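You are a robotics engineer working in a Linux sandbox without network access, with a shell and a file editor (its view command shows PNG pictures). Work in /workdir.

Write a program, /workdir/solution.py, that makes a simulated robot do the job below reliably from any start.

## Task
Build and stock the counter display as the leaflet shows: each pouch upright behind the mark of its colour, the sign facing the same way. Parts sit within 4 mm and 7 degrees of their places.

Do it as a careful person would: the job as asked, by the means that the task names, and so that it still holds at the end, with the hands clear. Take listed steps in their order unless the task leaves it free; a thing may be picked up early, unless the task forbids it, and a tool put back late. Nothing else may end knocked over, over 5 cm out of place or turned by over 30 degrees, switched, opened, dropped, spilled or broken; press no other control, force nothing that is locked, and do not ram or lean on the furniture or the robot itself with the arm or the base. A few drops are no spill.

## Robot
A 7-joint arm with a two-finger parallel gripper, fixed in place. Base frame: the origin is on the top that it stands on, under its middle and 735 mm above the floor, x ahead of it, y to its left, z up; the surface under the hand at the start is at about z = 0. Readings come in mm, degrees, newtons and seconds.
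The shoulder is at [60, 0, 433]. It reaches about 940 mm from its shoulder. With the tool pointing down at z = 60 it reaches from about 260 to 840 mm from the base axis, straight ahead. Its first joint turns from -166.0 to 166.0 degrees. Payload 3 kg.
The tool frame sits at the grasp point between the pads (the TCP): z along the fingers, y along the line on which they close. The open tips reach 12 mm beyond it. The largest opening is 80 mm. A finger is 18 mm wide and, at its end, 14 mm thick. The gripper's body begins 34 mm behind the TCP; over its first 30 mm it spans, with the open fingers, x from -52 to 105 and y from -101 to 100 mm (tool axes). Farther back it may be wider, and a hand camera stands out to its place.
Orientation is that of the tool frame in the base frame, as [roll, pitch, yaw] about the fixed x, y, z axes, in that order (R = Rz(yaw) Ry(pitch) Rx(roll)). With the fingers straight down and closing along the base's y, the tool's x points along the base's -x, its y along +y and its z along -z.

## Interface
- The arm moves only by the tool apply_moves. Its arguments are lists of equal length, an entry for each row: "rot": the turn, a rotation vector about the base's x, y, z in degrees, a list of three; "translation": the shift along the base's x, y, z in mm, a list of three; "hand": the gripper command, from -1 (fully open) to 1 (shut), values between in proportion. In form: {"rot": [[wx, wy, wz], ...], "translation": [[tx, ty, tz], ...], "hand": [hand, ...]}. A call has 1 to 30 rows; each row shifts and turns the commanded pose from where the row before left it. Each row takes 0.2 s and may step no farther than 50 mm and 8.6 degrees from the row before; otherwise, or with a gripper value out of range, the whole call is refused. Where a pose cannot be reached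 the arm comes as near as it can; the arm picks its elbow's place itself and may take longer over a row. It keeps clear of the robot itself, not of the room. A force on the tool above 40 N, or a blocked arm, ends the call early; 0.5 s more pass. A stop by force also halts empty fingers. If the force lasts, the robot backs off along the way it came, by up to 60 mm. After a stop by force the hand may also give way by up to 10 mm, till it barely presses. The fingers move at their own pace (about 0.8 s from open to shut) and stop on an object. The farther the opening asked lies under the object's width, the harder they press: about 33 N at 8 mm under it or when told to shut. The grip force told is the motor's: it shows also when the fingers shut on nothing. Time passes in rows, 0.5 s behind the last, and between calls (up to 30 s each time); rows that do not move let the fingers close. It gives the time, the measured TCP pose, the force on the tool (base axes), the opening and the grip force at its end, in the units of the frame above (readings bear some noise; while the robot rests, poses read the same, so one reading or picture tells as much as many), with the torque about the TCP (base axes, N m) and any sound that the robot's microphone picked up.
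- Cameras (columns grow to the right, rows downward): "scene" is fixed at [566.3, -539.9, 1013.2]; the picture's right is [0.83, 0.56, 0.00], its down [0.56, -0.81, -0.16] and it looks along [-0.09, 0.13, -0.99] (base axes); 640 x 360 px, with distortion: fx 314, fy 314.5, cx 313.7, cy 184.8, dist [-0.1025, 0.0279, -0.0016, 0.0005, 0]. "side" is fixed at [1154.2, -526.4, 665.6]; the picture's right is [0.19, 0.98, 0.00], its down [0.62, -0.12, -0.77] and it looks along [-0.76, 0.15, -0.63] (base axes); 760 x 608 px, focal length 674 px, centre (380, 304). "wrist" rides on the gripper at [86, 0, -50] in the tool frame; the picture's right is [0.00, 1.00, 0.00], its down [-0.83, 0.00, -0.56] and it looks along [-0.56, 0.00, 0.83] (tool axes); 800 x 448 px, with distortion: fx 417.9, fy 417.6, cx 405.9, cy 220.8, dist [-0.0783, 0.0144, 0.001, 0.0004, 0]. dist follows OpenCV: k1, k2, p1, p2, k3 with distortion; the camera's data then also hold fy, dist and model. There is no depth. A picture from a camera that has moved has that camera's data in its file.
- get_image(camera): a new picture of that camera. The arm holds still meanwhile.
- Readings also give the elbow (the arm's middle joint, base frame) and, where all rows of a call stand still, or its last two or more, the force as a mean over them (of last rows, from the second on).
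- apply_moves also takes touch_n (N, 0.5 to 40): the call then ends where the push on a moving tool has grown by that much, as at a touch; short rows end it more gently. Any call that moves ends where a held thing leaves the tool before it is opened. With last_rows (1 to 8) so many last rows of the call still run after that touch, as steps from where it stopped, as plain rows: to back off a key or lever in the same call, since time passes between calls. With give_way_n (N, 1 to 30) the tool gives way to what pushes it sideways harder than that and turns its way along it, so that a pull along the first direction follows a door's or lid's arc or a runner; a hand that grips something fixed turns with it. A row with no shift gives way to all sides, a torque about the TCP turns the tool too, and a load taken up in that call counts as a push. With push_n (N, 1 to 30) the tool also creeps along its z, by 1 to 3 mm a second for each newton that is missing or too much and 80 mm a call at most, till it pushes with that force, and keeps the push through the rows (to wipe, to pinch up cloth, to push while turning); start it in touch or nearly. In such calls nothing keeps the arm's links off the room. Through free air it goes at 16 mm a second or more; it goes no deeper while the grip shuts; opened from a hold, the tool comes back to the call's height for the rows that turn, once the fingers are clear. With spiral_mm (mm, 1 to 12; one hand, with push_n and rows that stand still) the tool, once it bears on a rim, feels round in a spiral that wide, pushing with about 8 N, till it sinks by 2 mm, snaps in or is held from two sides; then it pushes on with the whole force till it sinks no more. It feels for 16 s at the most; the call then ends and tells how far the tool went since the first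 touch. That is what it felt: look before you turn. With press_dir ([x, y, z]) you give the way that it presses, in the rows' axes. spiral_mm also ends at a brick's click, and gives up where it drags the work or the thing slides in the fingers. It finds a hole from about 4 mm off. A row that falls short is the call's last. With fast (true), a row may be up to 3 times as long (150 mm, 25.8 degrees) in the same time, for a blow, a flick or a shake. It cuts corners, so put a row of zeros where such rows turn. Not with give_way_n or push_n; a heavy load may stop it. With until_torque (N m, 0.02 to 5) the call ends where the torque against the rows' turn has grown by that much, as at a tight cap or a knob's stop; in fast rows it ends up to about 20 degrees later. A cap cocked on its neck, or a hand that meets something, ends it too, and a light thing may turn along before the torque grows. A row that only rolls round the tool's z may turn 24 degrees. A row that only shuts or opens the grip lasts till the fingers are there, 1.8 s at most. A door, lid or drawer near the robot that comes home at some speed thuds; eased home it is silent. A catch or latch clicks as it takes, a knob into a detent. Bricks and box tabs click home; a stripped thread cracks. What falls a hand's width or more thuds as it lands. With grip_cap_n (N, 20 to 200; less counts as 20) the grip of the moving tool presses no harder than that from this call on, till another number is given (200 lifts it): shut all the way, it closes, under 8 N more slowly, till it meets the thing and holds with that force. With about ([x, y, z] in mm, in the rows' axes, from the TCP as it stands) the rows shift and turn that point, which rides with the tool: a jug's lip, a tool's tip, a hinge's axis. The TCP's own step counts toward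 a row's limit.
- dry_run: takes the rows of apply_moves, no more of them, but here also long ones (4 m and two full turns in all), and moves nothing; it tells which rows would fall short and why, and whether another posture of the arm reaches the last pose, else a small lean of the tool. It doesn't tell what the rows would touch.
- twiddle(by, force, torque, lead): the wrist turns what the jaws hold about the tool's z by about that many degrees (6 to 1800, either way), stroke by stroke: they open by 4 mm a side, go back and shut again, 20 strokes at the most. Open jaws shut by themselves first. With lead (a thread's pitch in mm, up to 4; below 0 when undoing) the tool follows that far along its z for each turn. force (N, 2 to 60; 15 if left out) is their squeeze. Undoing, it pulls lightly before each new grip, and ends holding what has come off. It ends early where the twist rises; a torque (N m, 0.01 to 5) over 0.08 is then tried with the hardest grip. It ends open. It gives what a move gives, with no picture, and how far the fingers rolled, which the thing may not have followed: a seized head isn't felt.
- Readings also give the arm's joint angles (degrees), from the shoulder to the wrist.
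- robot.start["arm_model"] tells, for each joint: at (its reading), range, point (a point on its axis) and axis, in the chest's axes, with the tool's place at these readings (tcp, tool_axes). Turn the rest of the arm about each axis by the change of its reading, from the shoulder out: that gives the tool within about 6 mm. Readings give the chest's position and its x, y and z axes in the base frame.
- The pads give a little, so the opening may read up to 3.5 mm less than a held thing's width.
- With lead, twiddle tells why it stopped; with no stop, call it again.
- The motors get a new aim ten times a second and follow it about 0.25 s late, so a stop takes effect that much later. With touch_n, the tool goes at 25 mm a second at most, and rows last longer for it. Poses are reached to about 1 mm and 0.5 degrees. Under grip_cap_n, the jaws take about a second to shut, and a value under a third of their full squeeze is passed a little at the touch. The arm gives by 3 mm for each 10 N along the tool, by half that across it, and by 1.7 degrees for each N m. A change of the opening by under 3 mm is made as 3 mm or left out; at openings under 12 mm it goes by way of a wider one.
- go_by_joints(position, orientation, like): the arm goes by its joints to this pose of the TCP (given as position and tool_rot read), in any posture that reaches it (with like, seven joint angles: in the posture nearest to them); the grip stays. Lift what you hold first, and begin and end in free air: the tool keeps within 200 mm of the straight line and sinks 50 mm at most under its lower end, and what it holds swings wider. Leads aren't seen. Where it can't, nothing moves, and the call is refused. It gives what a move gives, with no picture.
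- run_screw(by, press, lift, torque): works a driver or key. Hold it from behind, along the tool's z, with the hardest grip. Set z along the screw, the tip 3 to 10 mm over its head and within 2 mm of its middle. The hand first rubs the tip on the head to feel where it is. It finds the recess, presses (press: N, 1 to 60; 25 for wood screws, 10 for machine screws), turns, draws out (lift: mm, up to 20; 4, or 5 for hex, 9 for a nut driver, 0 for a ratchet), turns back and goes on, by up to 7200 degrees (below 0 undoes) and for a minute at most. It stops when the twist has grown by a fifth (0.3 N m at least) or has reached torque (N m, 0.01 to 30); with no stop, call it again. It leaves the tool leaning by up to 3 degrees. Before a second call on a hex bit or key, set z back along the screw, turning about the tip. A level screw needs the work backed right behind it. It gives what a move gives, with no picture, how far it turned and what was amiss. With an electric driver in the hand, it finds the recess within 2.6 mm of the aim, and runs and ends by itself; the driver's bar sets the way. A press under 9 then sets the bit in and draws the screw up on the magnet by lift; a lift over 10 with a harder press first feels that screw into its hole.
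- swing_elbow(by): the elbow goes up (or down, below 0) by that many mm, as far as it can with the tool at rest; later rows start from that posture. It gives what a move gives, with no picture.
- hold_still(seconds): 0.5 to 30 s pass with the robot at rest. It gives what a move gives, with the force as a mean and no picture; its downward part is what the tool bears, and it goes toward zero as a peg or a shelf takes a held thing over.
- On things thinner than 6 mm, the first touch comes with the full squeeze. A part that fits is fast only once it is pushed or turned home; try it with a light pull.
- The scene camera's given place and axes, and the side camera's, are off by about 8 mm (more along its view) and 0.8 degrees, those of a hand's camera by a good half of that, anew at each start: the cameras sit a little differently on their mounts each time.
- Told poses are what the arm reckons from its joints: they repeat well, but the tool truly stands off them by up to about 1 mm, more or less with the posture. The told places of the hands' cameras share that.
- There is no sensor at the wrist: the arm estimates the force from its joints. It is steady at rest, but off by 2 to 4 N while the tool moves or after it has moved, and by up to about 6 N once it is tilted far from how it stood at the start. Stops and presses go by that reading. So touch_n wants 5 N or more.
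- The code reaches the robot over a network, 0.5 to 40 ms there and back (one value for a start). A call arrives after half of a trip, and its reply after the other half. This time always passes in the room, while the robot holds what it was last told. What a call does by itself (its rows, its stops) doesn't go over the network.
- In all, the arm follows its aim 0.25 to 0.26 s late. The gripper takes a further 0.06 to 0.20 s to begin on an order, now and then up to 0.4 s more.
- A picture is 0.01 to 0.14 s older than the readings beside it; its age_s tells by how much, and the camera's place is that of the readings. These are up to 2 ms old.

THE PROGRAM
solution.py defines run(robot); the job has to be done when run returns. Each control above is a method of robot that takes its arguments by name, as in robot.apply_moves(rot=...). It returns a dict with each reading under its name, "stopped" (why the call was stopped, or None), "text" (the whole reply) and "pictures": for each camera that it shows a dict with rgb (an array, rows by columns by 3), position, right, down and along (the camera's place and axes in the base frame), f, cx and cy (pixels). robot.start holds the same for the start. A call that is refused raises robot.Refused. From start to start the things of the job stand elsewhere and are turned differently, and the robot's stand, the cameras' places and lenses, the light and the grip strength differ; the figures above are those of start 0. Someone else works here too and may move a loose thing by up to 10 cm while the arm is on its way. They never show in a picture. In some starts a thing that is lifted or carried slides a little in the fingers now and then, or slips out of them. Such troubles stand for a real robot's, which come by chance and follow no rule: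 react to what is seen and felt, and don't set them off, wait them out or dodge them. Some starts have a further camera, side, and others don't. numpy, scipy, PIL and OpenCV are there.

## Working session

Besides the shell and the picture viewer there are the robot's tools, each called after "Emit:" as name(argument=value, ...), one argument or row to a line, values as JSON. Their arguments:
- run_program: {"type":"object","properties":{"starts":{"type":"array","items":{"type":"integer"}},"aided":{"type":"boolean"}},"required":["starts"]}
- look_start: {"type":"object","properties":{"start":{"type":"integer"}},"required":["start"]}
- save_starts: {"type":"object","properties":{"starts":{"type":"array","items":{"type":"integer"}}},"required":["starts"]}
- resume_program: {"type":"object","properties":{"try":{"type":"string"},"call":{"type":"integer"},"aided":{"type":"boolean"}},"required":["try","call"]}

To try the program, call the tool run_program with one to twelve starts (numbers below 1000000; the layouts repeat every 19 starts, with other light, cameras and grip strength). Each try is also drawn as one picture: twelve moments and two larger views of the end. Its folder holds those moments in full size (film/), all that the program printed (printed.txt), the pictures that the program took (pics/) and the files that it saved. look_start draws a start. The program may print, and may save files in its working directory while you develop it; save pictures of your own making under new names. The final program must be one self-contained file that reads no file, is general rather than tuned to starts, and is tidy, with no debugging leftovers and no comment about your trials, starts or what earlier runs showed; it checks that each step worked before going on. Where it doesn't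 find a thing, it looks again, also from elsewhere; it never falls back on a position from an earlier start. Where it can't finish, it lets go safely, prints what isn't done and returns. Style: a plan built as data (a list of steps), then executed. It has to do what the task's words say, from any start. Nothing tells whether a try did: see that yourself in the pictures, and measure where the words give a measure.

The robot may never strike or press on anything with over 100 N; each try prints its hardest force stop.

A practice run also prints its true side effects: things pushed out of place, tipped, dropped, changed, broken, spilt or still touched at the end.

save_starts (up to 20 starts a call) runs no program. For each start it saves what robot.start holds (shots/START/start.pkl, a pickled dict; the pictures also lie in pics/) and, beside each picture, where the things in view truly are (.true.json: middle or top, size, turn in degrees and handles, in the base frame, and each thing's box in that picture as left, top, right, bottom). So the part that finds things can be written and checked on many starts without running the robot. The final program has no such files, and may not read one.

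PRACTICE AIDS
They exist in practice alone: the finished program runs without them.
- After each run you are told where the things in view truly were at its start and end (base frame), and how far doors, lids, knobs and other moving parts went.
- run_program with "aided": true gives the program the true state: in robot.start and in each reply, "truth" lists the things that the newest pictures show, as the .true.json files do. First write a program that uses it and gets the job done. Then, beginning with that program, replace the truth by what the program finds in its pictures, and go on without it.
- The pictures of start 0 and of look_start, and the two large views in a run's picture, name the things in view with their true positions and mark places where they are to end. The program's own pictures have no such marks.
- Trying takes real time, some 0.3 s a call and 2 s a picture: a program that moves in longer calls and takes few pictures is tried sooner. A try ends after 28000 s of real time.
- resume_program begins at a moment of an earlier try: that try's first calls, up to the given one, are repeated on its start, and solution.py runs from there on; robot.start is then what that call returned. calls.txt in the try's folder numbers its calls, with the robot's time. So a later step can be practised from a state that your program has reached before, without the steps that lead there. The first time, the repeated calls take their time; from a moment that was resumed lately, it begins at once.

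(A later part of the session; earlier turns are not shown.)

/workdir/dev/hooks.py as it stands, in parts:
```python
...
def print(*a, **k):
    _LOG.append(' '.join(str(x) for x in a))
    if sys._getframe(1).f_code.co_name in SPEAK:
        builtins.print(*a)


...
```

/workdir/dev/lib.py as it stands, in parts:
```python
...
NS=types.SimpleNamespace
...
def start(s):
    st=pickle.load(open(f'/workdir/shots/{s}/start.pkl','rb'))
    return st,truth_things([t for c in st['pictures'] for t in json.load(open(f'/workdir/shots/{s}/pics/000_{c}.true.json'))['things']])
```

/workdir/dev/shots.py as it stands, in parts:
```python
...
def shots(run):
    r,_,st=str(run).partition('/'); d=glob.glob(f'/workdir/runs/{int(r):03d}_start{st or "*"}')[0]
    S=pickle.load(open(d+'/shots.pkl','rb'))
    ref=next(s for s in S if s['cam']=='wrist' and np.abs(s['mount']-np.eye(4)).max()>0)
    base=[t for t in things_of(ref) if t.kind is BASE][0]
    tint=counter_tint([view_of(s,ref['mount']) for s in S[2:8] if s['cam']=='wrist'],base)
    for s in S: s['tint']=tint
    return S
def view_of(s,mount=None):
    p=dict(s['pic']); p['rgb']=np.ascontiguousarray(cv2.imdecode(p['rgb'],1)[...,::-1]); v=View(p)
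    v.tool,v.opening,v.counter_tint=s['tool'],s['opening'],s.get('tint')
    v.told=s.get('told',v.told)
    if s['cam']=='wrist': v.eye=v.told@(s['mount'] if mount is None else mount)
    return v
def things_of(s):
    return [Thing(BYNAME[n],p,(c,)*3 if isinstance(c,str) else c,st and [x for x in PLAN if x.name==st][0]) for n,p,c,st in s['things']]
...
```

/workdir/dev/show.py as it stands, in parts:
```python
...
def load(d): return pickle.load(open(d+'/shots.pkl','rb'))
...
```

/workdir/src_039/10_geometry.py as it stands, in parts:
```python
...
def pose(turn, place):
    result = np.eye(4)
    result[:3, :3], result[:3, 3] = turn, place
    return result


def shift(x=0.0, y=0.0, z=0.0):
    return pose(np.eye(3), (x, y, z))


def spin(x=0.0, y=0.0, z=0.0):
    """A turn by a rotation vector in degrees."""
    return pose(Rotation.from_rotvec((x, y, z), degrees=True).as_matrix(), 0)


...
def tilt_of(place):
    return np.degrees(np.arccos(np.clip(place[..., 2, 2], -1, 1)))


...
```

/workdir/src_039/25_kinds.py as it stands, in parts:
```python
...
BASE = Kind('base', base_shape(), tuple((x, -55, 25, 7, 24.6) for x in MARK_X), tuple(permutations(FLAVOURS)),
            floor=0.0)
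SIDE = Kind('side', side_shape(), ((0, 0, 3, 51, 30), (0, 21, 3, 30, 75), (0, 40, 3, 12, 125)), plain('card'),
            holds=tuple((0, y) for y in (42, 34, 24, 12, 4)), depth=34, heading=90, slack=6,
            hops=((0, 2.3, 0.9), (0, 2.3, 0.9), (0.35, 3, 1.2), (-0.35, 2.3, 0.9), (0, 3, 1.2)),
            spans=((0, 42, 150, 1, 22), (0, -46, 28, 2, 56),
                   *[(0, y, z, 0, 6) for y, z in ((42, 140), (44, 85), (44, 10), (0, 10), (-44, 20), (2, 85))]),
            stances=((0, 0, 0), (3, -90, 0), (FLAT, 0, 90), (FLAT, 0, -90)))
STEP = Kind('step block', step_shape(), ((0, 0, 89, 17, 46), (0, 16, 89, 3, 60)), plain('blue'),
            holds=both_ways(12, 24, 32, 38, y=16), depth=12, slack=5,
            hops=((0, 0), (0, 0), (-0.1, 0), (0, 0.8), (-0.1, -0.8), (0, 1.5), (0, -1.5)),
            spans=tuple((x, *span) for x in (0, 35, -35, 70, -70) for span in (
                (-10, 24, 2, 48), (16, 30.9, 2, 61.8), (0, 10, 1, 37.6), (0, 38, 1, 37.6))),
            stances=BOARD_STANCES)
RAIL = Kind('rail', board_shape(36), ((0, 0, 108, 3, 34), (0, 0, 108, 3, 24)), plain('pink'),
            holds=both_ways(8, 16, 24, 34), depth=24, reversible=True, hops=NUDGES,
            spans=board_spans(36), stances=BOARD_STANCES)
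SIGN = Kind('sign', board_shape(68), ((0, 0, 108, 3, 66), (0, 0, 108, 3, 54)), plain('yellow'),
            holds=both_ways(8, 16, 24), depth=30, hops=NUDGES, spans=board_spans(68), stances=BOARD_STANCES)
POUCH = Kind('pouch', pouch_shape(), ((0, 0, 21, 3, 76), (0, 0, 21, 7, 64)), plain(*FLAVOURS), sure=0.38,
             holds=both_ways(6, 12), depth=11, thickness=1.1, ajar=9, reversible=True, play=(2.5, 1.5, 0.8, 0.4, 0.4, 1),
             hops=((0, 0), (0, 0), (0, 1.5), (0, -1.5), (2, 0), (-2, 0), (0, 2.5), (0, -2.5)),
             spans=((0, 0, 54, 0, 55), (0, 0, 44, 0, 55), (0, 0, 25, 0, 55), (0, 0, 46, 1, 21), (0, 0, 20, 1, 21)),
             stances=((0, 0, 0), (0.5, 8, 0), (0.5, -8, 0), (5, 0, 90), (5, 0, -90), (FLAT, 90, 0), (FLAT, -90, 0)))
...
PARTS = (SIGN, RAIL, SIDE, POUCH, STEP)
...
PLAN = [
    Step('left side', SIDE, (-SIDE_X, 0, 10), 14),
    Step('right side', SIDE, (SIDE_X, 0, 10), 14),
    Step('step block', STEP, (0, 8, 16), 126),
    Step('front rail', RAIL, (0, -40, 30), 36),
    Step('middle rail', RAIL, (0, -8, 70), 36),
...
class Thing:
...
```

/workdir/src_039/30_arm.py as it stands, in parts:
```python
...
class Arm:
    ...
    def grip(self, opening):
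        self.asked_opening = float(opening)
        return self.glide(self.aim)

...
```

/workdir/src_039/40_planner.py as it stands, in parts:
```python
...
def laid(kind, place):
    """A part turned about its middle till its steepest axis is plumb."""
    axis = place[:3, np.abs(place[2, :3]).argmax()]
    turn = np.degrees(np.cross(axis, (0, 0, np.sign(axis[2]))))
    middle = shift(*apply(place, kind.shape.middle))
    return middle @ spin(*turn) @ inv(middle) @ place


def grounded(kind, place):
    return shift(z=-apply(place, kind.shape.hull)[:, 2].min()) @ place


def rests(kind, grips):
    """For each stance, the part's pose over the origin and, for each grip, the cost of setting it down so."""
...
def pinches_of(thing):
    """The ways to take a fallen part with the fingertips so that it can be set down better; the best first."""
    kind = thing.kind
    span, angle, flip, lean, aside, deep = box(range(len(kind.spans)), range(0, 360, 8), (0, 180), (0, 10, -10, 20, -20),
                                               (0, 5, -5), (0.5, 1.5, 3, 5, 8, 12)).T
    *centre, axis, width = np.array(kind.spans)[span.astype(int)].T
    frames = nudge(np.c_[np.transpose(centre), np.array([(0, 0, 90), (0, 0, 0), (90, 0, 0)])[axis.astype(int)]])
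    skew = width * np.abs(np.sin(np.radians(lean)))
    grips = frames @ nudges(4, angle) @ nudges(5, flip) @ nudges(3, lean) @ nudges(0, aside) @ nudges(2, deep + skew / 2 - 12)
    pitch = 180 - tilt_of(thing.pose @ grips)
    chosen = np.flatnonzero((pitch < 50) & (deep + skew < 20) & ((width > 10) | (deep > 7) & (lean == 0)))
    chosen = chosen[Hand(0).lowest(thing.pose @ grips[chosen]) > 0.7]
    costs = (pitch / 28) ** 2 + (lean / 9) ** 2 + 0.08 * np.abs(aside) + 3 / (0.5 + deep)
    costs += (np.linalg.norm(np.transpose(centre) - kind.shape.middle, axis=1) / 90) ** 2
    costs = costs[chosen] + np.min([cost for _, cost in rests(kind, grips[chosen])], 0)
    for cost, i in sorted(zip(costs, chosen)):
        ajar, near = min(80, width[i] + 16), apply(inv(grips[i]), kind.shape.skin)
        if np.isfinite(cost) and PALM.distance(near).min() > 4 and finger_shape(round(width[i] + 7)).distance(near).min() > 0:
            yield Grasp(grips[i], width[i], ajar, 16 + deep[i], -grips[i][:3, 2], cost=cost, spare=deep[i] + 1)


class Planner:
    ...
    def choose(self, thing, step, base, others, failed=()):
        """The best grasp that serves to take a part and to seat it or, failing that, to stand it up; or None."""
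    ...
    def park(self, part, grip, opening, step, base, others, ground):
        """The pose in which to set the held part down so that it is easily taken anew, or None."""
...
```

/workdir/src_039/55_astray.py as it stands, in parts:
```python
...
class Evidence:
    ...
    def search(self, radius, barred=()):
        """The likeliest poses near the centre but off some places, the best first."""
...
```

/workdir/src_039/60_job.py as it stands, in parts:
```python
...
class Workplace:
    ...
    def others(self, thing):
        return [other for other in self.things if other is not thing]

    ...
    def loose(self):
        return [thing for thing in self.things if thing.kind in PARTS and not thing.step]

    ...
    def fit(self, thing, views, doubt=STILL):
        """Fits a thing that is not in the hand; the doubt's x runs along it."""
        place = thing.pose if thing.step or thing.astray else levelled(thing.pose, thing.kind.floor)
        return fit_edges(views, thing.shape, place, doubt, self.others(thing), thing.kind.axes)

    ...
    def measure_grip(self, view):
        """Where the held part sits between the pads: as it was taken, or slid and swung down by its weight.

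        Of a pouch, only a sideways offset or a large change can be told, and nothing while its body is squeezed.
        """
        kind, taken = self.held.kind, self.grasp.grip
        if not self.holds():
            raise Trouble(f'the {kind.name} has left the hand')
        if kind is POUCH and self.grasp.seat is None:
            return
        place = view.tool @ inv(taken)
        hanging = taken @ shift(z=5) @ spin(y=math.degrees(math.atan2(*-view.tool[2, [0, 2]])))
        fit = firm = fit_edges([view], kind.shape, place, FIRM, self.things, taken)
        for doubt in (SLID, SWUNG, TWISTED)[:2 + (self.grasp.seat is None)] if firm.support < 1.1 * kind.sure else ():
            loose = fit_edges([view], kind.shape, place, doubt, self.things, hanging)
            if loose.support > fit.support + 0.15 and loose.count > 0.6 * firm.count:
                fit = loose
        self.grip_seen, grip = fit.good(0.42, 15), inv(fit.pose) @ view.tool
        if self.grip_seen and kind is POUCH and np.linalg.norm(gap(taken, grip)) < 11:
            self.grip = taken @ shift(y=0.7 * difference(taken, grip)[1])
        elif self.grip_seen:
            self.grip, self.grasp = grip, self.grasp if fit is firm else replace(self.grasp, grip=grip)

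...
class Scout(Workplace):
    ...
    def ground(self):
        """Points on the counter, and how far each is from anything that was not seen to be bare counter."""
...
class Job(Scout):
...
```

```bash
cd /workdir; grep -v "EVENT held" runs/040_start124/log.txt | sed -n '/take left side/,/take right side/p' | cut -c1-150 | head -70; grep mount runs/040_start124/log.txt
```

```text
[52] t=99.6 take left side
    fit fit ['side'] v[16, 17] d=[0.27 1.81 0.31 0.04 0.23 0.23] s=0.88 n=488 ends=0.86 w=2
    fit fit ['side'] v[18] d=[ 0.21 -0.69 -0.03  0.1  -0.2  -0.09] s=0.96 n=123 ends=0.67 w=1
    fit measure_grip ['side'] v[19] d=[0.25 1.04 0.02 0.12 0.1  0.11] s=0.95 n=88 ends=0.67 w=1
[73] t=158.2 seat left side
    fit measure_grip ['side'] v[20] d=[ 0.32  1.08  0.01  0.07 -0.25  0.1 ] s=0.98 n=90 ends=0.67 w=1
    fit fit ['base'] v[20] d=[-0.37 -0.83 -0.35  0.02 -0.    0.08] s=0.99 n=357 ends=0.98 w=1
    fit measure_grip ['side'] v[21] d=[ 0.37  1.06  0.01  0.18 -0.28  0.13] s=0.90 n=88 ends=0.67 w=1
    fit fit ['base'] v[21] d=[ 0.5  -0.4  -0.   -0.09 -0.05  0.02] s=0.99 n=359 ends=0.99 w=1
  [85] apply_moves t=174.1 p=[372.2, -508.3, 128.4] F=[0.1, 1.1, 1.0] o=5.5 j=[-54, 41, -2, 105, -11, 46, -33] stop=stopped in row 9: the force on the
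    fit measure_grip ['side'] v[22] d=[-0.25  1.11 -0.04 -0.01 -0.1   0.09] s=0.69 n=84 ends=0.00 w=1
    fit measure_grip ['side'] v[22] d=[ 0.31  0.91  0.47 -0.09 -2.4   0.11] s=0.81 n=84 ends=0.00 w=1
    fit measure_grip ['side'] v[22] d=[ 1.87  0.71  0.13  0.23 -0.29  0.08] s=0.78 n=86 ends=0.00 w=1
    fit fit ['base'] v[22] d=[-0.15  0.33  0.27 -0.09 -0.02 -0.28] s=1.00 n=331 ends=0.99 w=1
  [101] apply_moves t=188.3 p=[370.9, -508.1, 128.2] F=[-1.0, 2.6, 1.4] o=5.9 j=[-54, 40, -3, 106, -11, 44, -33] stop=stopped in row 10: the force on 
    fit measure_grip ['side'] v[23] d=[ 0.7   0.82  0.11 -0.24  0.01  0.  ] s=0.73 n=86 ends=0.00 w=1
    fit measure_grip ['side'] v[23] d=[ 0.64  0.73  1.18 -0.12 -2.13  0.08] s=0.78 n=85 ends=0.00 w=1
    fit measure_grip ['side'] v[23] d=[ 0.09  0.81 -2.17 -0.37 -4.42  0.08] s=0.88 n=88 ends=0.67 w=1
    fit fit ['base'] v[23] d=[-0.29  0.34  0.13 -0.15 -0.   -0.15] s=0.99 n=327 ends=0.99 w=1
  [108] apply_moves t=194.5 p=[370.0, -506.9, 134.4] F=[-1.9, 0.9, 1.2] o=5.5 j=[-56, 38, -2, 110, -9, 40, -34] stop=stopped in row 3: the force on th
    fit measure_grip ['side'] v[24] d=[0.43 1.11 0.1  0.09 0.17 0.12] s=0.68 n=88 ends=0.33 w=1
    fit measure_grip ['side'] v[24] d=[ 0.25  1.1  -0.26  0.12  0.05  0.14] s=0.73 n=88 ends=0.67 w=1
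    fit measure_grip ['side'] v[24] d=[-0.53  1.05  3.89 -0.22 -3.76  0.11] s=0.81 n=90 ends=0.67 w=1
    fit fit ['base'] v[24] d=[-0.02 -0.13  0.44 -0.17 -0.03  0.01] s=0.99 n=342 ends=0.99 w=1
  [114] apply_moves t=201.2 p=[373.4, -508.9, 128.2] F=[-2.7, 1.1, 0.6] o=5.9 j=[-54, 40, -3, 106, -10, 45, -33] stop=stopped in row 10: the force on 
    fit measure_grip ['side'] v[25] d=[0.77 1.08 0.12 0.   0.09 0.08] s=0.66 n=86 ends=0.00 w=1
    fit measure_grip ['side'] v[25] d=[ 1.24  0.98  0.63 -0.05 -0.17  0.11] s=0.70 n=84 ends=0.00 w=1
    fit measure_grip ['side'] v[25] d=[ 1.17  0.85 -2.62  0.05 -3.18  0.1 ] s=0.76 n=88 ends=0.67 w=1
    fit fit ['base'] v[25] d=[-0.06 -0.08  0.09 -0.17 -0.1   0.02] s=0.99 n=327 ends=0.99 w=1
  [123] apply_moves t=210.5 p=[371.8, -509.5, 126.7] F=[-0.3, 2.8, 2.2] o=5.9 j=[-54, 40, -3, 106, -10, 45, -34] stop=stopped in row 10: the force on 
    fit measure_grip ['side'] v[26] d=[-0.26  1.2  -0.04 -0.18 -0.11  0.05] s=0.69 n=84 ends=0.00 w=1
    fit measure_grip ['side'] v[26] d=[ 0.27  0.93  3.2  -0.1  -3.33  0.11] s=0.73 n=88 ends=0.67 w=1
    fit measure_grip ['side'] v[26] d=[ 0.99  0.83  1.05 -0.21 -3.48  0.1 ] s=0.74 n=91 ends=0.67 w=1
    fit fit ['base'] v[26] d=[-0.27  0.38  0.34 -0.11  0.06 -0.32] s=0.99 n=327 ends=0.99 w=1
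Setback: the left side will not go in
    at setback: opening 5.5 tool [ 371.5 -508.8  134. ] call 126
[126] t=212.9 survey
    fit measure_grip ['side'] v[27] d=[-0.68  0.94 -0.1  -0.13 -0.07  0.05] s=0.68 n=88 ends=0.00 w=1
    fit measure_grip ['side'] v[27] d=[ 0.06  0.98 -0.6   0.15 -4.39  0.13] s=0.93 n=92 ends=0.67 w=1
    fit measure_grip ['side'] v[27] d=[ 0.01  0.98 -0.4   0.15 -4.41  0.13] s=0.96 n=92 ends=0.67 w=1
    fit spot_display ['base'] v[27] d=[ 0.78  2.31 -0.37 -0.2   0.02 -1.36] s=1.00 n=497 ends=0.99 w=1
    fit spot_display ['base'] v[27] d=[ 1.42  7.92  3.21 -0.64 -0.18  2.79] s=0.50 n=163 ends=0.50 w=1
    fit spot_display ['base'] v[27] d=[-8.76  3.78 -3.6  -1.04 -0.47 10.22] s=0.52 n=369 ends=0.53 w=1
    fit spot_display ['base'] v[27] d=[-4.7  -2.61  4.4  -0.05  0.88 -0.32] s=0.45 n=321 ends=0.38 w=1
    fit spot_display ['base'] v[27] d=[ 0.73  2.33 -0.71 -0.09 -0.03  0.04] s=1.00 n=497 ends=0.99 w=1
    fit measure_grip ['side'] v[28] d=[ 0.08 -0.16  0.05  0.19  0.18  0.06] s=0.86 n=92 ends=0.67 w=1
    fit measure_grip ['side'] v[29] d=[-0.16  0.01  0.02  0.04  0.2   0.02] s=1.00 n=92 ends=0.67 w=1
    fit fit ['base'] v[28, 29] d=[ 0.02  0.32 -1.42  0.03 -0.28 -0.16] s=0.77 n=905 ends=0.93 w=2
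    missing {'side card': 1} cpu 3.6 []
[136] t=230.3 seat left side
    fit measure_grip ['side'] v[30] d=[ 0.03  0.09  0.01 -0.03  0.11  0.  ] s=0.91 n=92 ends=0.67 w=1
    fit fit ['base'] v[30] d=[-1.68 -2.34 -0.38 -0.05  0.11  0.15] s=0.99 n=347 ends=0.99 w=1
    fit measure_grip ['side'] v[31] d=[ 0.28 -0.    0.02  0.12 -0.01  0.03] s=0.80 n=92 ends=0.67 w=1
    fit fit ['base'] v[31] d=[ 0.87 -0.54 -0.16 -0.06 -0.02  0.05] s=0.99 n=362 ends=0.99 w=1
  [146] apply_moves t=243.6 p=[375.7, -508.5, 119.0] F=[-1.3, -0.1, 1.2] o=5.5 j=[-54, 44, -2, 101, -14, 52, -29] stop=stopped in row 14: the force on
    fit measure_grip ['side'] v[32] d=[ 0.16 -0.08  0.03 -0.08 -0.5  -0.04] s=0.79 n=84 ends=0.00 w=1
    fit fit ['base'] v[32] d=[-0.1  -0.02 -0.16 -0.18  0.01 -0.11] s=0.99 n=322 ends=0.98 w=1
[148] t=244.7 release
[150] t=247.4 inspect
    fit fit ['base'] v[33, 34] d=[-0.04  0.53 -0.1  -0.07 -0.05 -0.04] s=0.99 n=454 ends=0.99 w=2
    fit fit ['base'] v[33] d=[-0.09  0.09  0.04 -0.02 -0.01 -0.03] s=0.99 n=323 ends=0.99 w=1
    fit fit ['base'] v[34] d=[ 0.31 -0.13  0.03 -0.03 -0.02 -0.04] s=0.99 n=127 ends=0.96 w=1
    fit judge ['side'] v[33, 34] d=[-0.1   0.75  0.83 -0.21 -0.14 -0.1 ] s=0.92 n=334 ends=0.93 w=2
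[160] t=260.1 select right side
[160] t=260.1 select right side
    grasp [ 0.   4.  95.5] z [ 0.    0.37 -0.93] x [0.   0.93 0.37] lean 0 cost 2.8 at [ 112.16 -259.34    6.44] seat [95.2  0.  10. ] width 5.5 cpu 0
[160] t=260.1 take right side
    mount [ 1.28 -0.25  2.24  0.35 -0.06  0.45] quality 1.00 views 6 base [ 411.96 -418.61    0.07   -0.09   -0.02   75.22]
```

```bash
cd /workdir; sed -n '76,88p;136,148p' runs/040_start124/calls.txt | cut -c1-330; python3 dev/shots.py 040/124 2 1 1 21 22 23 26 2>&1 | tail -3; sed -n 1,209p src/10_geometry.py | grep -n "def side_shape" -A22; grep -n "def base_shape" -A32 src/10_geometry.py
```

```text
76 164.2 s hold_still
77 164.2 s get_image
78 166.9 s apply_moves
79 167.9 s hold_still
80 167.9 s get_image
81 169.1 s apply_moves
82 169.8 s apply_moves
83 170.5 s apply_moves
84 171.7 s apply_moves
85 174.1 s apply_moves
86 175.1 s hold_still
87 175.1 s get_image
88 176.4 s apply_moves
136 230.4 s get_image
137 232.1 s apply_moves
138 233.1 s hold_still
139 233.2 s get_image
140 235.7 s apply_moves
141 236.8 s hold_still
142 236.8 s get_image
143 238.0 s apply_moves
144 238.8 s apply_moves
145 240.1 s apply_moves
146 243.6 s apply_moves
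147 244.7 s hold_still
148 244.7 s get_image
143:def side_shape():
144-    def notch(y, top):
145-        return [(y - 5.5, top), (y - 3.45, top - 2), (y - 3.45, top - 18),
146-                (y + 3.45, top - 18), (y + 3.45, top - 2), (y + 5.5, top)]
147-
148-    notches = notch(-40, 56) + notch(-8, 96) + notch(24, 131.2) + notch(40, 168)
149-    return extrusion([(-53, 0), (-53, 52.5), (-50, 56)] + notches + [(50, 168), (53, 165), (53, 0)], 6, 0)
150-
151-
152-def board_shape(height):
153-    """A rail or the sign: a board with two notches in its lower edge."""
154-    half = [(89.3, 0), (91.3, 2), (91.3, 18), (99.5, 18), (99.5, 2), (101.5, 0),
155-            (110, 0), (110, height - 3), (107, height)]
156-    return extrusion(half + [(-x, z) for x, z in half[::-1]], 6, 1)
157-
158-
159-def step_shape():
160-    return extrusion([(-18.8, 0), (-18.8, 48), (13.2, 48), (13.2, 61.8), (18.8, 61.8), (18.8, 0)], 180.6, 0)
161-
162-
163-def pouch_shape():
164-    """The film is clear, so only the two labels give edges."""
165-    body = box((-27.5, 27.5), (-10.5, 10.5), (0, 56))
173:def base_shape():
174-    inner, outer, end, front, back, top = SIDE_X - 3.4, SIDE_X + 3.4, 53.5, -11.9, 27.9, 24
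175-    solids = [box((-inner, inner), (-66, front), (0, top)), box((-inner, inner), (back, 66), (0, top)),
176-              box((-inner, inner), (front - 1, back + 1), (0, 16))]
177-    edges = outline([(-118, -66, top), (118, -66, top), (118, 66, top), (-118, 66, top)])
178-    edges += [((-inner, y, z), (inner, y, z)) for y in (front, back) for z in (16, top)]
179-    for s in (-1, 1):
180-        solids += [box((s * outer, s * 118), (-66, 66), (0, top))]
181-        solids += [box((s * (inner - 1), s * (outer + 1)), (y * end, y * 66), (0, top)) for y in (-1, 1)]
182-        slot = [(inner, front), (inner, -end), (outer, -end), (outer, end), (inner, end), (inner, back)]
183-        edges += outline([(s * x, y, top) for x, y in slot])[:-1]
184-    for x in MARK_X:
185-        edges += outline([(x - 26, -63.6, 24.6), (x + 26, -63.6, 24.6), (x + 26, -46.6, 24.6), (x - 26, -46.6, 24.6)])
186-    return Shape(solids, edges)
187-
188-
189-def leaflet_shape(margin):
190-    sheet = np.array([(-210 - margin, 0, 0), (210 + margin, 0, 0), (210 + margin, 186, 265), (-210 - margin, 186, 265)])
191-    return Shape([np.vstack([sheet - (0, margin, 0), sheet + (0, 2 + margin, 0)])], outline(sheet), spacing=12)
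192-
193-
194-@lru_cache(maxsize=None)
195-def finger_shape(opening):
196-    solids = []
197-    for s in (-1, 1):
198-        y = s * opening / 2
199-        solids += [box((-9, 9), (y, y + s * 14), (-8, 12)),
200-                   np.vstack([box((-9, 9), (y, y + s * 15), (-6,)), box((-11, 11), (y, y + s * 27), (-24, -34))])]
201-    return Shape(solids)
202-
203-
204-def palm_shape():
205-    """The hand without its fingers: body, counter block, wrist, camera and the camera's stalk."""
```

```bash
cd /workdir; cat > dev/margins.py <<'EOF'
import sys,re,glob,collections
for d in sorted(glob.glob('/workdir/runs/03[5-9]_*')+glob.glob('/workdir/runs/04*_*')):
    try: L=open(d+'/log.txt').read().split('\n')
    except: continue
    G=collections.OrderedDict()
    for l in L:
        m=re.search(r"measure_grip \['([a-z ]+)'\] v\[(\d+)\] d=\[([^\]]*)\] s=([\d.]+) n=(\d+)",l)
        if m: G.setdefault((m[1],int(m[2])),[]).append((float(m[4]),int(m[5]),[round(float(x),1) for x in m[3].split()]))
    for (k,v),f in G.items():
        if len(f)>1:
            b=max(f[1:],key=lambda x:x[0])
            if 0.07<b[0]-f[0][0]<=0.16 and k!='pouch': print(d[-12:],k,v,f[0][:2],b)
EOF
python3 dev/margins.py; python3 dev/shots.py 040/119 | sed -n '50,70p'
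```

```text
038_start105 step block 38 (0.73, 71) (0.87, 69, [-0.1, 0.7, -0.1, 0.1, -2.2, 0.7])
038_start105 step block 41 (0.72, 69) (0.84, 68, [-0.0, 1.1, 0.0, 0.4, -2.1, 0.6])
038_start113 step block 48 (0.71, 70) (0.84, 73, [-0.0, 2.0, 0.2, 0.1, 0.3, 0.6])
039_start116 side 52 (0.42, 26) (0.58, 26, [-0.5, 0.4, 0.2, 0.1, -0.9, 0.1])
040_start120 step block 75 (0.66, 68) (0.82, 67, [-0.0, 0.4, 0.1, 1.1, -2.1, 0.2])
040_start124 side 22 (0.69, 84) (0.81, 84, [0.3, 0.9, 0.5, -0.1, -2.4, 0.1])
040_start124 side 23 (0.73, 86) (0.88, 88, [0.1, 0.8, -2.2, -0.4, -4.4, 0.1])
040_start124 side 24 (0.68, 88) (0.81, 90, [-0.5, 1.1, 3.9, -0.2, -3.8, 0.1])
040_start124 side 25 (0.66, 86) (0.76, 88, [1.2, 0.8, -2.6, 0.1, -3.2, 0.1])Traceback (most recent call last):
  File "/workdir/dev/shots.py", line 29, in <module>
    S=shots(sys.argv[1]); cols=int(sys.argv[2]); sc=float(sys.argv[3]); ims=[]
                                   ~~~~~~~~^^^
IndexError: list index out of range
```

```bash
cd /workdir; cat > /tmp/e.py <<'EOF'
import sys
sys.path.insert(0,'/workdir/dev'); from ed import *
sub('60_job.py','''if loose.support > fit.support + 0.15 and''','''if loose.support > fit.support + (0.15 if kind is POUCH else 0.09) and''')
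sub('40_planner.py','''    costs = costs[chosen] + np.min([cost for _, cost in rests(kind, grips[chosen])], 0)
''','''    costs = costs[chosen] + np.min([cost + IDLE * (rest[2, :3] @ thing.pose[2, :3] > 0.9 > rest[2, 2])
                                    for rest, cost in rests(kind, grips[chosen])], 0)
''')
sub('00_head.py','''CARRY =''','''IDLE = 6.0          # the cost of setting a fallen part down in the same stance as before
CARRY =''')
EOF
python3 /tmp/e.py; cat dev/shots.py; cat dev/lib.py | head -30
```

```text
"""python3 dev/shots.py RUN cols scale overlay(0/1) n n n ... -> /tmp/v.png"""
import sys; sys.path.insert(0,'/workdir/dev')
from lib import *
BYNAME={k.name:k for k in [*KINDS.values(),LEAFLET]}
def shots(run):
    r,_,st=str(run).partition('/'); d=glob.glob(f'/workdir/runs/{int(r):03d}_start{st or "*"}')[0]
    S=pickle.load(open(d+'/shots.pkl','rb'))
    ref=next(s for s in S if s['cam']=='wrist' and np.abs(s['mount']-np.eye(4)).max()>0)
    base=[t for t in things_of(ref) if t.kind is BASE][0]
    tint=counter_tint([view_of(s,ref['mount']) for s in S[2:8] if s['cam']=='wrist'],base)
    for s in S: s['tint']=tint
    return S
def view_of(s,mount=None):
    p=dict(s['pic']); p['rgb']=np.ascontiguousarray(cv2.imdecode(p['rgb'],1)[...,::-1]); v=View(p)
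    v.tool,v.opening,v.counter_tint=s['tool'],s['opening'],s.get('tint')
    v.told=s.get('told',v.told)
    if s['cam']=='wrist': v.eye=v.told@(s['mount'] if mount is None else mount)
    return v
def things_of(s):
    return [Thing(BYNAME[n],p,(c,)*3 if isinstance(c,str) else c,st and [x for x in PLAN if x.name==st][0]) for n,p,c,st in s['things']]
def held_of(s):
    return s['held'] and Thing(BYNAME[s['held'][0]],s['tool']@inv(s['held'][1]),s['held'][2])
def tile(ims,cols):
    h=max(i.shape[0] for i in ims); w=max(i.shape[1] for i in ims)
    ims=[np.pad(i,((0,h-i.shape[0]),(0,w-i.shape[1]),(0,0))) for i in ims]
    while len(ims)%cols: ims.append(ims[0]*0)
    return np.vstack([np.hstack(ims[i:i+cols]) for i in range(0,len(ims),cols)])
if __name__=='__main__':
    S=shots(sys.argv[1]); cols=int(sys.argv[2]); sc=float(sys.argv[3]); ims=[]
    if len(sys.argv)==5:
        for i,s in enumerate(S): print(i,s['call'],s['cam'],s['stack'],s['held'] and s['held'][0])
        sys.exit()
    for n in map(int,sys.argv[5:]):
        s=S[n]; v=view_of(s); im=cv2.resize(np.ascontiguousarray(v.rgb[...,::-1]),None,fx=sc,fy=sc,interpolation=cv2.INTER_CUBIC if sc>1 else cv2.INTER_AREA)
        if sys.argv[4]=='1':
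            T=things_of(s)+([held_of(s)] if s['held'] else [])
            for t in T: im=draw(v,[(t.shape,t.pose)],im,sc,[o for o in T if o is not t])
        cv2.putText(im,str(n),(4,18),0,.6,(255,255,255),2); ims.append(im)
    cv2.imwrite('/tmp/v.png',tile(ims,cols))
import glob,sys,pickle,time,json,types
_src=''.join(open(f).read() for f in sorted(glob.glob('/workdir/src/*.py')))
open('/tmp/_sol.py','w').write(_src)
exec(compile(_src,'/tmp/_sol.py','exec'))
np.set_printoptions(precision=2,suppress=True,linewidth=170)
from show import mont, load
def draw(view,items,im=None,s=2,others=()):
    if im is None: im=cv2.resize(np.ascontiguousarray(view.rgb[...,::-1]),None,fx=s,fy=s,interpolation=cv2.INTER_CUBIC)
    for shape,place in items:
        sc,_=probe([view],shape,place,others,5)
        if not sc: continue
        for p,f,w in zip(sc[0].pixels,sc[0].found(),sc[0].weights):
            cv2.circle(im,tuple(np.round(((p+.5)*s-.5)*16).astype(int)),20,((0,255,0) if w==1 else (255,255,0)) if f else (0,0,255),-1,cv2.LINE_AA,4)
    return im
def mkview(p,o,mount=None):
    v=View(p)
    if o.get('position') is not None:
        v.tool=pose(Rotation.from_euler('xyz',o['tool_rot'],degrees=True).as_matrix(),o['position']); v.opening=o['opening']
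    if mount is not None: v.eye=v.told@mount
    return v
NS=types.SimpleNamespace
KINDS={'display base':BASE,'display side':SIDE,'blue step block':STEP,'pink rail':RAIL,'yellow sign board':SIGN,'chilli pouch':POUCH,'lime pouch':POUCH,'cheese pouch':POUCH}
COL={'chilli pouch':('red',)*3,'lime pouch':('green',)*3,'cheese pouch':('yellow',)*3}
def truth_things(L):
    D={(t['name'],tuple(t['centre'])):t for t in L if t['name'] in KINDS}
    return [Thing(KINDS[t['name']],shift(*t['centre'][:2],t['foot_top_z'][0])@spin(z=t['yaw']),COL.get(t['name'])) for t in D.values()]
def start(s):
    st=pickle.load(open(f'/workdir/shots/{s}/start.pkl','rb'))
    return st,truth_things([t for c in st['pictures'] for t in json.load(open(f'/workdir/shots/{s}/pics/000_{c}.true.json'))['things']])
```

```bash
cd /workdir; python3 dev/shots.py 040/119 2 1 0 | sed -n '50,100p' | awk '{printf "%s:%s:%s ", $1,$3,$(NF-1)} END{print ""}'; python3 dev/shots.py 040/119 2 0.9 0 50 51 56 99
```

```text
49:wrist:'<lambda>'] 50:wrist:'<lambda>'] 51:wrist:'<lambda>'] 52:wrist:'<lambda>'] 53:wrist:'<lambda>'] 54:wrist:'<lambda>'] 55:wrist:'<lambda>'] 56:wrist:'<lambda>'] 57:wrist:'<lambda>'] 58:wrist:'<lambda>'] 59:wrist:'<lambda>'] 60:wrist:'<lambda>'] 61:wrist:'<lambda>'] 62:wrist:'<lambda>'] 63:wrist:'<lambda>'] 64:wrist:'<lambda>'] 65:wrist:'<lambda>'] 66:wrist:'<lambda>'] 67:wrist:'<lambda>'] 68:wrist:'<lambda>'] 69:wrist:'<lambda>'] 70:wrist:'<lambda>'] 71:wrist:'<lambda>'] 72:wrist:'<lambda>'] 73:wrist:'<lambda>'] 74:wrist:'<lambda>'] 75:scene:'<lambda>'] 76:wrist:'<lambda>'] 77:wrist:'<lambda>'] 78:wrist:'<lambda>'] 79:scene:'<lambda>'] 80:wrist:'<lambda>'] 81:wrist:'<lambda>'] 82:wrist:'<lambda>'] 83:scene:'<lambda>'] 84:wrist:'<lambda>'] 85:wrist:'<lambda>'] 86:wrist:'<lambda>'] 87:wrist:'<lambda>']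 88:scene:'<lambda>'] 89:wrist:'<lambda>'] 90:wrist:'<lambda>'] 91:wrist:'<lambda>'] 92:scene:'<lambda>'] 93:wrist:'<lambda>'] 94:wrist:'<lambda>'] 95:wrist:'<lambda>'] 96:wrist:'<lambda>'] 97:wrist:'<lambda>'] 98:wrist:'<lambda>'] 99:wrist:'<lambda>'] 
```

View /tmp/v.png

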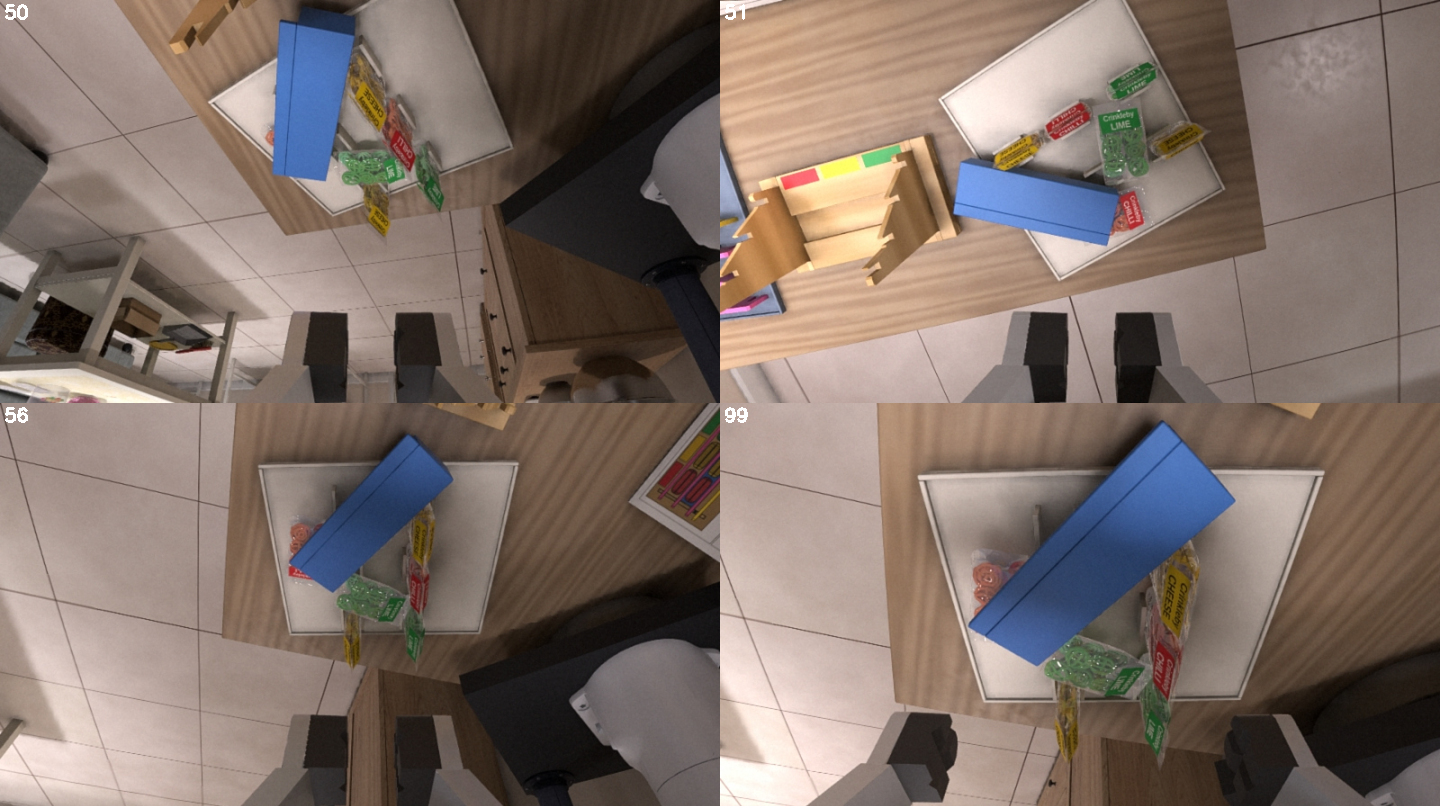

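```bash
cd /workdir; cat > dev/standup.py <<'EOF'
import sys,os; sys.path.insert(0,'/workdir/dev')
from shots import *
S=shots('040/119'); st=pickle.load(open('/workdir/shots/5/start.pkl','rb'))
job=Job(NS(start=st)); job.things=things_of(S[100]); job.base=[t for t in job.things if t.kind is BASE][0]
job.views=[view_of(s) for s in S[40:95] if s['cam']=='wrist' and not s['held']]
for t in job.things: t.astray=t.kind in PARTS and tilt_of(t.pose)>4
g=job.ground(); P=job.planner
rng=np.random.default_rng(0)
blk=[t for t in job.things if t.kind is STEP][0]; others=job.others(blk)
starts=[(STEP,blk.pose)]+[(k,grounded(k,shift(*p)@spin(z=rng.uniform(0,360))@spin(x=x))) for k,p,x in ((STEP,(420,-100,0),-90),(STEP,(420,-100,0),180),(SIDE,(420,-120,0),180),(RAIL,(420,-100,0),90),(SIGN,(420,-100,0),180))]
for kind,p in starts:
    part=Thing(kind,p,kind.colourings[0],astray=True); step=[s for s in PLAN if s.kind is kind][0]
    oth=[o for o in others if not(kind is SIDE and o.step)]
    print('==',kind.name,'up',p[2,:3])
    for i in range(5):
        t=time.time(); gr=P.choose(part,step,job.base.pose,oth)
        if not gr: print(' none'); break
        print('  grasp',gr.grip[:3,3],'z',gr.grip[:3,2],'w',gr.width,'cost %.1f'%gr.cost,'direct' if gr.seat is not None else '')
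        if gr.seat is not None: break
        pl=P.park(part,gr.grip,gr.ajar,step,job.base.pose,oth,g)
        if pl is None: print(' no park'); break
        part.pose=grounded(kind,laid(kind,pl)); print('  park',part.middle,'up',pl[2,:3],'%.0fs'%(time.time()-t),flush=True)
EOF
timeout 560 python3 dev/standup.py
```

```text
== step block up [0.01 1.   0.  ]
  grasp [35.  16.  30.9] z [-0.28 -0.96  0.  ] w 61.8 cost 5.5 
  park [351.53 -20.11  90.3 ] up [1. 0. 0.] 63s
  grasp [70.07  0.   44.4 ] z [-0.79  0.   -0.62] w 37.6 cost 4.9 
  park [441.53 -80.11  30.9 ] up [0. 0. 1.] 10s
  grasp [32.  16.  61.5] z [ 0.  0. -1.] w 5.5 cost 1.7 direct
== step block up [ 0. -1.  0.]
  grasp [-35. -10.  24.] z [ 0.34  0.94 -0.  ] w 48.0 cost 5.6 
  park [351.53 -20.11  90.3 ] up [-1.  0.  0.] 75s
  grasp [-70.07   0.    44.4 ] z [ 0.79  0.   -0.62] w 37.6 cost 4.9 
  park [441.53 -80.11  30.9 ] up [0. 0. 1.] 9s
  grasp [32.  16.  61.5] z [ 0.  0. -1.] w 5.5 cost 1.7 direct
== step block up [ 0.  0. -1.]
  grasp [ 0.  0. 10.] z [0.28 0.   0.96] w 37.6 cost 5.4 
  park [ 441.53 -170.11   90.3 ] up [-1.  0.  0.] 78s
  grasp [-74.62   0.    45.26] z [ 0.93  0.   -0.37] w 37.6 cost 6.3 
  park [291.53   9.89  30.9 ] up [0. 0. 1.] 60s
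  grasp [-12.    16.    63.42] z [ 0.26 -0.   -0.97] w 5.5 cost 6.5 direct
== side up [ 0.  0. -1.]
  grasp [  0. -44.  20.] z [0. 0. 1.] w 6 cost 6.8 
  park [ 501.53 -170.11   53.  ] up [ 0. -1.  0.] 33s
  grasp [-0.   -1.46 87.  ] z [ 0.    0.87 -0.5 ] w 6 cost 3.1 
  park [411.53 -80.11  84.  ] up [0. 0. 1.] 5s
  grasp [  0.    42.   147.92] z [ 0.    0.26 -0.97] w 5.5 cost 1.5 direct
== rail up [0. 1. 0.]
  grasp [ 0.  10.5 18. ] z [ 0. -1.  0.] w 36.0 cost 7.2 
  park [381.53 -80.11 110.  ] up [-1.  0.  0.] 44s
  grasp [-103.18    0.     24.35] z [ 0.69  0.   -0.72] w 6.0 cost 7.3 
  park [ 441.53 -110.11  110.  ] up [-1.  0.  0.] 26s
  grasp [-34.     0.    25.14] z [ 0.14  0.   -0.99] w 5.5 cost 2.4 direct
== sign up [ 0.  0. -1.]
 none
```

```bash
cd /workdir; dev/build.sh final; python3 -m pyflakes solution.py 2>&1 | head; awk 'length>120{print FILENAME":"FNR": "$0}' src/*.py; python3 - <<'EOF'
import ast,re,collections
src=open('/workdir/solution.py').read(); t=ast.parse(src)
names=set()
for n in ast.walk(t):
    if isinstance(n,(ast.FunctionDef,ast.ClassDef)): names.add(n.name)
    if isinstance(n,ast.alias): names.add(n.asname or n.name)
    if isinstance(n,ast.Attribute) and isinstance(n.ctx,ast.Store): names.add(n.attr)
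    if isinstance(n,ast.Name) and isinstance(n.ctx,ast.Store): names.add(n.id)
    if isinstance(n,ast.arg): names.add(n.arg)
print([n for n in names if len(re.findall(r'\b'+n+r'\b',src))<2])
EOF
cat src/10_geometry.py | sed -n '1,142p;162,172p;203,210p'
```

```text
2192 solution.py
python3.13: No module named pyflakes
src/20_vision.py:107:         flat = cv2.undistortPoints(((grid - self.centre) / self.focal).reshape(-1, 1, 2), np.eye(3), np.array(self.lens, float))
src/20_vision.py:281:     shares = [np.average(np.abs(misfit) < 1, weights=weights) for misfit, (_, _, weights) in zip(misfits(values), sightings)]
src/25_kinds.py:69:              holds=both_ways(6, 12), depth=11, thickness=1.1, ajar=9, reversible=True, play=(2.5, 1.5, 0.8, 0.4, 0.4, 1),
src/40_planner.py:117:     span, angle, flip, lean, aside, deep = box(range(len(kind.spans)), range(0, 360, 8), (0, 180), (0, 10, -10, 20, -20),
src/40_planner.py:122:     grips = frames @ nudges(4, angle) @ nudges(5, flip) @ nudges(3, lean) @ nudges(0, aside) @ nudges(2, deep + skew / 2 - 12)
src/40_planner.py:132:         if np.isfinite(cost) and PALM.distance(near).min() > 4 and finger_shape(round(width[i] + 7)).distance(near).min() > 0:
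src/40_planner.py:169:         return [replace(grasp, cost=grasp.cost + strain) for grasp, strain in zip(grasps, strains) if np.isfinite(strain)]
src/40_planner.py:180:             costs += [grasp.cost + sum(6 * (np.linalg.norm(gap(grip, grasp.grip)) < 16) for grip in failed) for grasp in batch]
src/40_planner.py:186:                 options = finish([replace(grasp, cost=costs[i] + cramp(room + 3 * (grasp.spare > 0)))]) if room > 0.5 else []
src/40_planner.py:209:         crowding += np.maximum(0, 90 - free[spots]) / 20 + np.maximum(0, np.linalg.norm(points[spots], axis=1) - 640) / 40
src/40_planner.py:248:             options += [(abs(pitch) / 15 + 2 * abs(share - 0.3), shift(*spot[:2], under[:, 2].max()) @ hand_turn(heading, pitch) @ shift(z=-12))
src/50_finding.py:39:         plane = np.exp((np.log(values + 0.08) * seen).sum(0) / seen.sum(0).clip(1)) * (seen.sum(0) >= min(2, len(views)))
src/50_finding.py:50:             found.append((scores[turn, row, column], Thing(kind, shift(*grid[row, column]) @ spin(z=cell * turn), colours)))
src/50_finding.py:52:             spot = np.abs(apply(inv(found[-1][1].pose), grid)[..., :2] - kind.shape.middle[:2]) < kind.shape.half[:2] + 12
src/50_finding.py:74:     inside = [guess for guess in guesses(views, kind, centre, 300, 3, known) if math.dist(guess[1].middle, centre) < 250]
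src/50_finding.py:124:     """The counter's edges, as frames whose x points out: long straight steps in colour that pass by all inside points."""
src/50_finding.py:140:     points = apply(base.pose, np.vstack([np.linspace(*side, 25) for side in outline(box((-130, 130), (-80, 80), (0,))[[0, 1, 3, 2]])]))
src/55_astray.py:122:     rolls = [lengthwise @ spin(z=end) @ spin(x=roll) @ inv(lengthwise) for end in (0, 180) for roll in range(0, 360, 90)]
src/55_astray.py:123:     poses = evidence.improve(np.array([place @ roll for place in distinct(kind, poses, 3) for roll in rolls]), (7, 5, 4, 3, 2, 1.5))
src/60_job.py:228:                 if part.kind.proved(fit, -0.06 * (part.kind is POUCH)) and fit.ample() and self.missing()[part.kind, part.colours]:
src/60_job.py:359:         A stray that gives no hold is left till its neighbours have gone, if it is out of the way; else it is drawn clear.
src/60_job.py:460:         place = self.planner.park(self.held, self.grip, self.grasp.ajar, step, self.base.pose, self.things, self.ground())
src/60_job.py:504:             return shift(aside, y, entry + z) @ seat @ corner @ spin(-tilt, 0, np.sign(seat[0, 3]) * splay) @ inv(corner)
[]


# ---------------------------------------------------------------- geometry

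def unit(vector):
    return np.asarray(vector, float) / np.linalg.norm(vector)


def wrap(angle):
    return (angle + 180) % 360 - 180


def pose(turn, place):
    result = np.eye(4)
    result[:3, :3], result[:3, 3] = turn, place
    return result


def shift(x=0.0, y=0.0, z=0.0):
    return pose(np.eye(3), (x, y, z))


def spin(x=0.0, y=0.0, z=0.0):
    """A turn by a rotation vector in degrees."""
    return pose(Rotation.from_rotvec((x, y, z), degrees=True).as_matrix(), 0)


def nudge(change):
    """The pose for a shift and a rotation vector, or the poses for rows of them."""
    change = np.asarray(change, float)
    result = np.tile(np.eye(4), change.shape[:-1] + (1, 1))
    result[..., :3, :3] = Rotation.from_rotvec(change[..., 3:], degrees=True).as_matrix()
    result[..., :3, 3] = change[..., :3]
    return result


def nudges(axis, amounts):
    """Poses for shifts along an axis (0 to 2) or turns about it (3 to 5)."""
    return nudge(np.outer(amounts, np.eye(6)[axis]))


def difference(origin, other):
    """The shift and the turn that lead from one pose to another, in the first one's axes."""
    step = inv(origin) @ other
    return np.r_[step[:3, 3], Rotation.from_matrix(step[:3, :3]).as_rotvec(degrees=True)]


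def apply(transform, points):
    offset = transform[:3, 3] if transform.ndim == 2 else transform[:, None, :3, 3]
    return np.asarray(points, float) @ transform[..., :3, :3].swapaxes(-1, -2) + offset


def yaw_of(transform):
    return np.degrees(np.arctan2(transform[1, 0], transform[0, 0]))


def levelled(place, height):
    return shift(*place[:2, 3], height) @ spin(z=yaw_of(place))


def hand_turn(heading, pitch=0.0):
    """Fingers down and the hand camera looking toward heading; pitch swings the fingertips that way."""
    return spin(z=heading) @ spin(y=180 - pitch)


def tilt_of(place):
    return np.degrees(np.arccos(np.clip(place[..., 2, 2], -1, 1)))


def box(*axes):
    return np.array(list(product(*axes)), float)


def outline(corners):
    return [(corner, corners[(i + 1) % len(corners)]) for i, corner in enumerate(corners)]


class Shape:
    """Convex solids (for hiding and clearance) and the edges that show in pictures.

    The edges of a labelled shape run counterclockwise round patches of vivid colour.
    """

    def __init__(self, solids, edges=(), labelled=False, spacing=5):
        self.labelled = labelled
        hulls = [ConvexHull(corners) for corners in solids]
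        faces = [np.unique(hull.equations.round(6), axis=0) for hull in hulls]
        self.faces = np.array([np.resize(face, (max(map(len, faces)), 4)) for face in faces])
        self.corners = np.vstack(solids)
        self.hull = self.corners[ConvexHull(self.corners).vertices]
        self.middle = (self.corners.min(0) + self.corners.max(0)) / 2
        self.half = self.corners.max(0) - self.middle
        self.radius = np.linalg.norm(self.corners - self.middle, axis=1).max()
        skin = []
        for hull in hulls:
            for a, b, c in hull.points[hull.simplices]:
                count = int(max(np.linalg.norm(b - a), np.linalg.norm(c - a)) / 0.6 / spacing) + 1
                u, v = np.array([(i, j) for i in range(count + 1) for j in range(count + 1 - i)]).T / count
                skin.append(a + np.outer(u, b - a) + np.outer(v, c - a))
        skin = np.vstack([self.corners] + skin)
        self.skin = skin[np.unique((skin / spacing).round(), axis=0, return_index=True)[1]]
        samples = []
        for number, (a, b) in enumerate(np.array(edges, float)):
            length = np.linalg.norm(b - a)
            count = max(2, int(length / 3.5))
            for share in (np.arange(count) + 1) / (count + 1):
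                samples.append((*(a + share * (b - a)), *(b - a) / length, number))
        samples = np.array(samples).reshape(-1, 7)
        self.points, self.tangents, self.edge_numbers = samples[:, :3], samples[:, 3:6], samples[:, 6]

    def distance(self, points):
        """A lower bound of each point's distance from the shape, below 0 inside."""
        return (points @ self.faces[..., :3].transpose(0, 2, 1) + self.faces[:, None, :, 3]).max(2).min(0)

    def entry(self, eye, points, grown=0.0):
        """At what share of its length each line from the eye to a point enters the shape; inf if it doesn't."""
        near = (self.faces[..., :3] @ eye + self.faces[..., 3] - grown)[:, None]
        far = points @ self.faces[..., :3].transpose(0, 2, 1) + self.faces[:, None, :, 3] - grown
        with np.errstate(divide='ignore', invalid='ignore'):
            crossing = near / (near - far)
        enters = np.where(near > 0, np.where(far > 0, 2, crossing), 0).max(2)
        leaves = np.where((far > 0) & (near <= 0), crossing, 1).min(2)
        return np.where(enters < leaves, enters, np.inf).min(0)


def extrusion(profile, thickness, axis):
    """An upright profile, drawn out along x (axis 0) or y (axis 1)."""
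    def corner(u, z, side):
        return (side * thickness / 2, u, z) if axis == 0 else (u, side * thickness / 2, z)

    sides = outline(profile)
    cuts = sorted({u for u, _ in profile})
    solids = []
    for left, right in zip(cuts, cuts[1:]):
        spans = [sorted(side) for side in sides if min(side)[0] <= left and max(side)[0] >= right]
        solids.append([corner(u, np.interp(u, *zip(*span)), side)
                       for span in spans for u in (left, right) for side in (-1, 1)])
    edges = [(corner(*a, side), corner(*b, side)) for a, b in sides for side in (-1, 1) if math.dist(a, b) > 3]
    edges += [(corner(*a, -1), corner(*a, 1)) for a in profile]
    return Shape(solids, edges)



def pouch_shape():
    """The film is clear, so only the two labels give edges."""
    body = box((-27.5, 27.5), (-10.5, 10.5), (0, 56))
    roof = np.vstack([box((-27.5, 27.5), (-10.5, 10.5), (56,)), box((-27.5, 27.5), (-0.4, 0.4), (80,))])
    fin = box((-27.5, 27.5), (-0.4, 0.4), (80, 92))
    end = [(22.3, 1, 81.3), (22.3, 4.9, 71.4), (22.3, 9.9, 61.5)]
    label = [(-22.3, 1, 81.3)] + end + [(-x, y, z) for x, y, z in end[:0:-1]]
    return Shape([body, roof, fin], outline(label) + outline(apply(spin(z=180), label)), labelled=True)



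def palm_shape():
    """The hand without its fingers: body, counter block, wrist, camera and the camera's stalk."""
    camera = apply(shift(86, 0, -50) @ spin(y=-34), box((-17, 17), (-17, 17), (-32, 0)))
    stalk = np.vstack([box((22,), (-7, 7), (-103, -87)), box((92,), (-7, 7), (-81, -65))])
    return Shape([box((-24, 24), (-101, 100), (-110, -34)), box((-52, -22), (-20, 20), (-95, -34)),
                  box((-50, 50), (-101, 50), (-260, -100)), camera, stalk])
```

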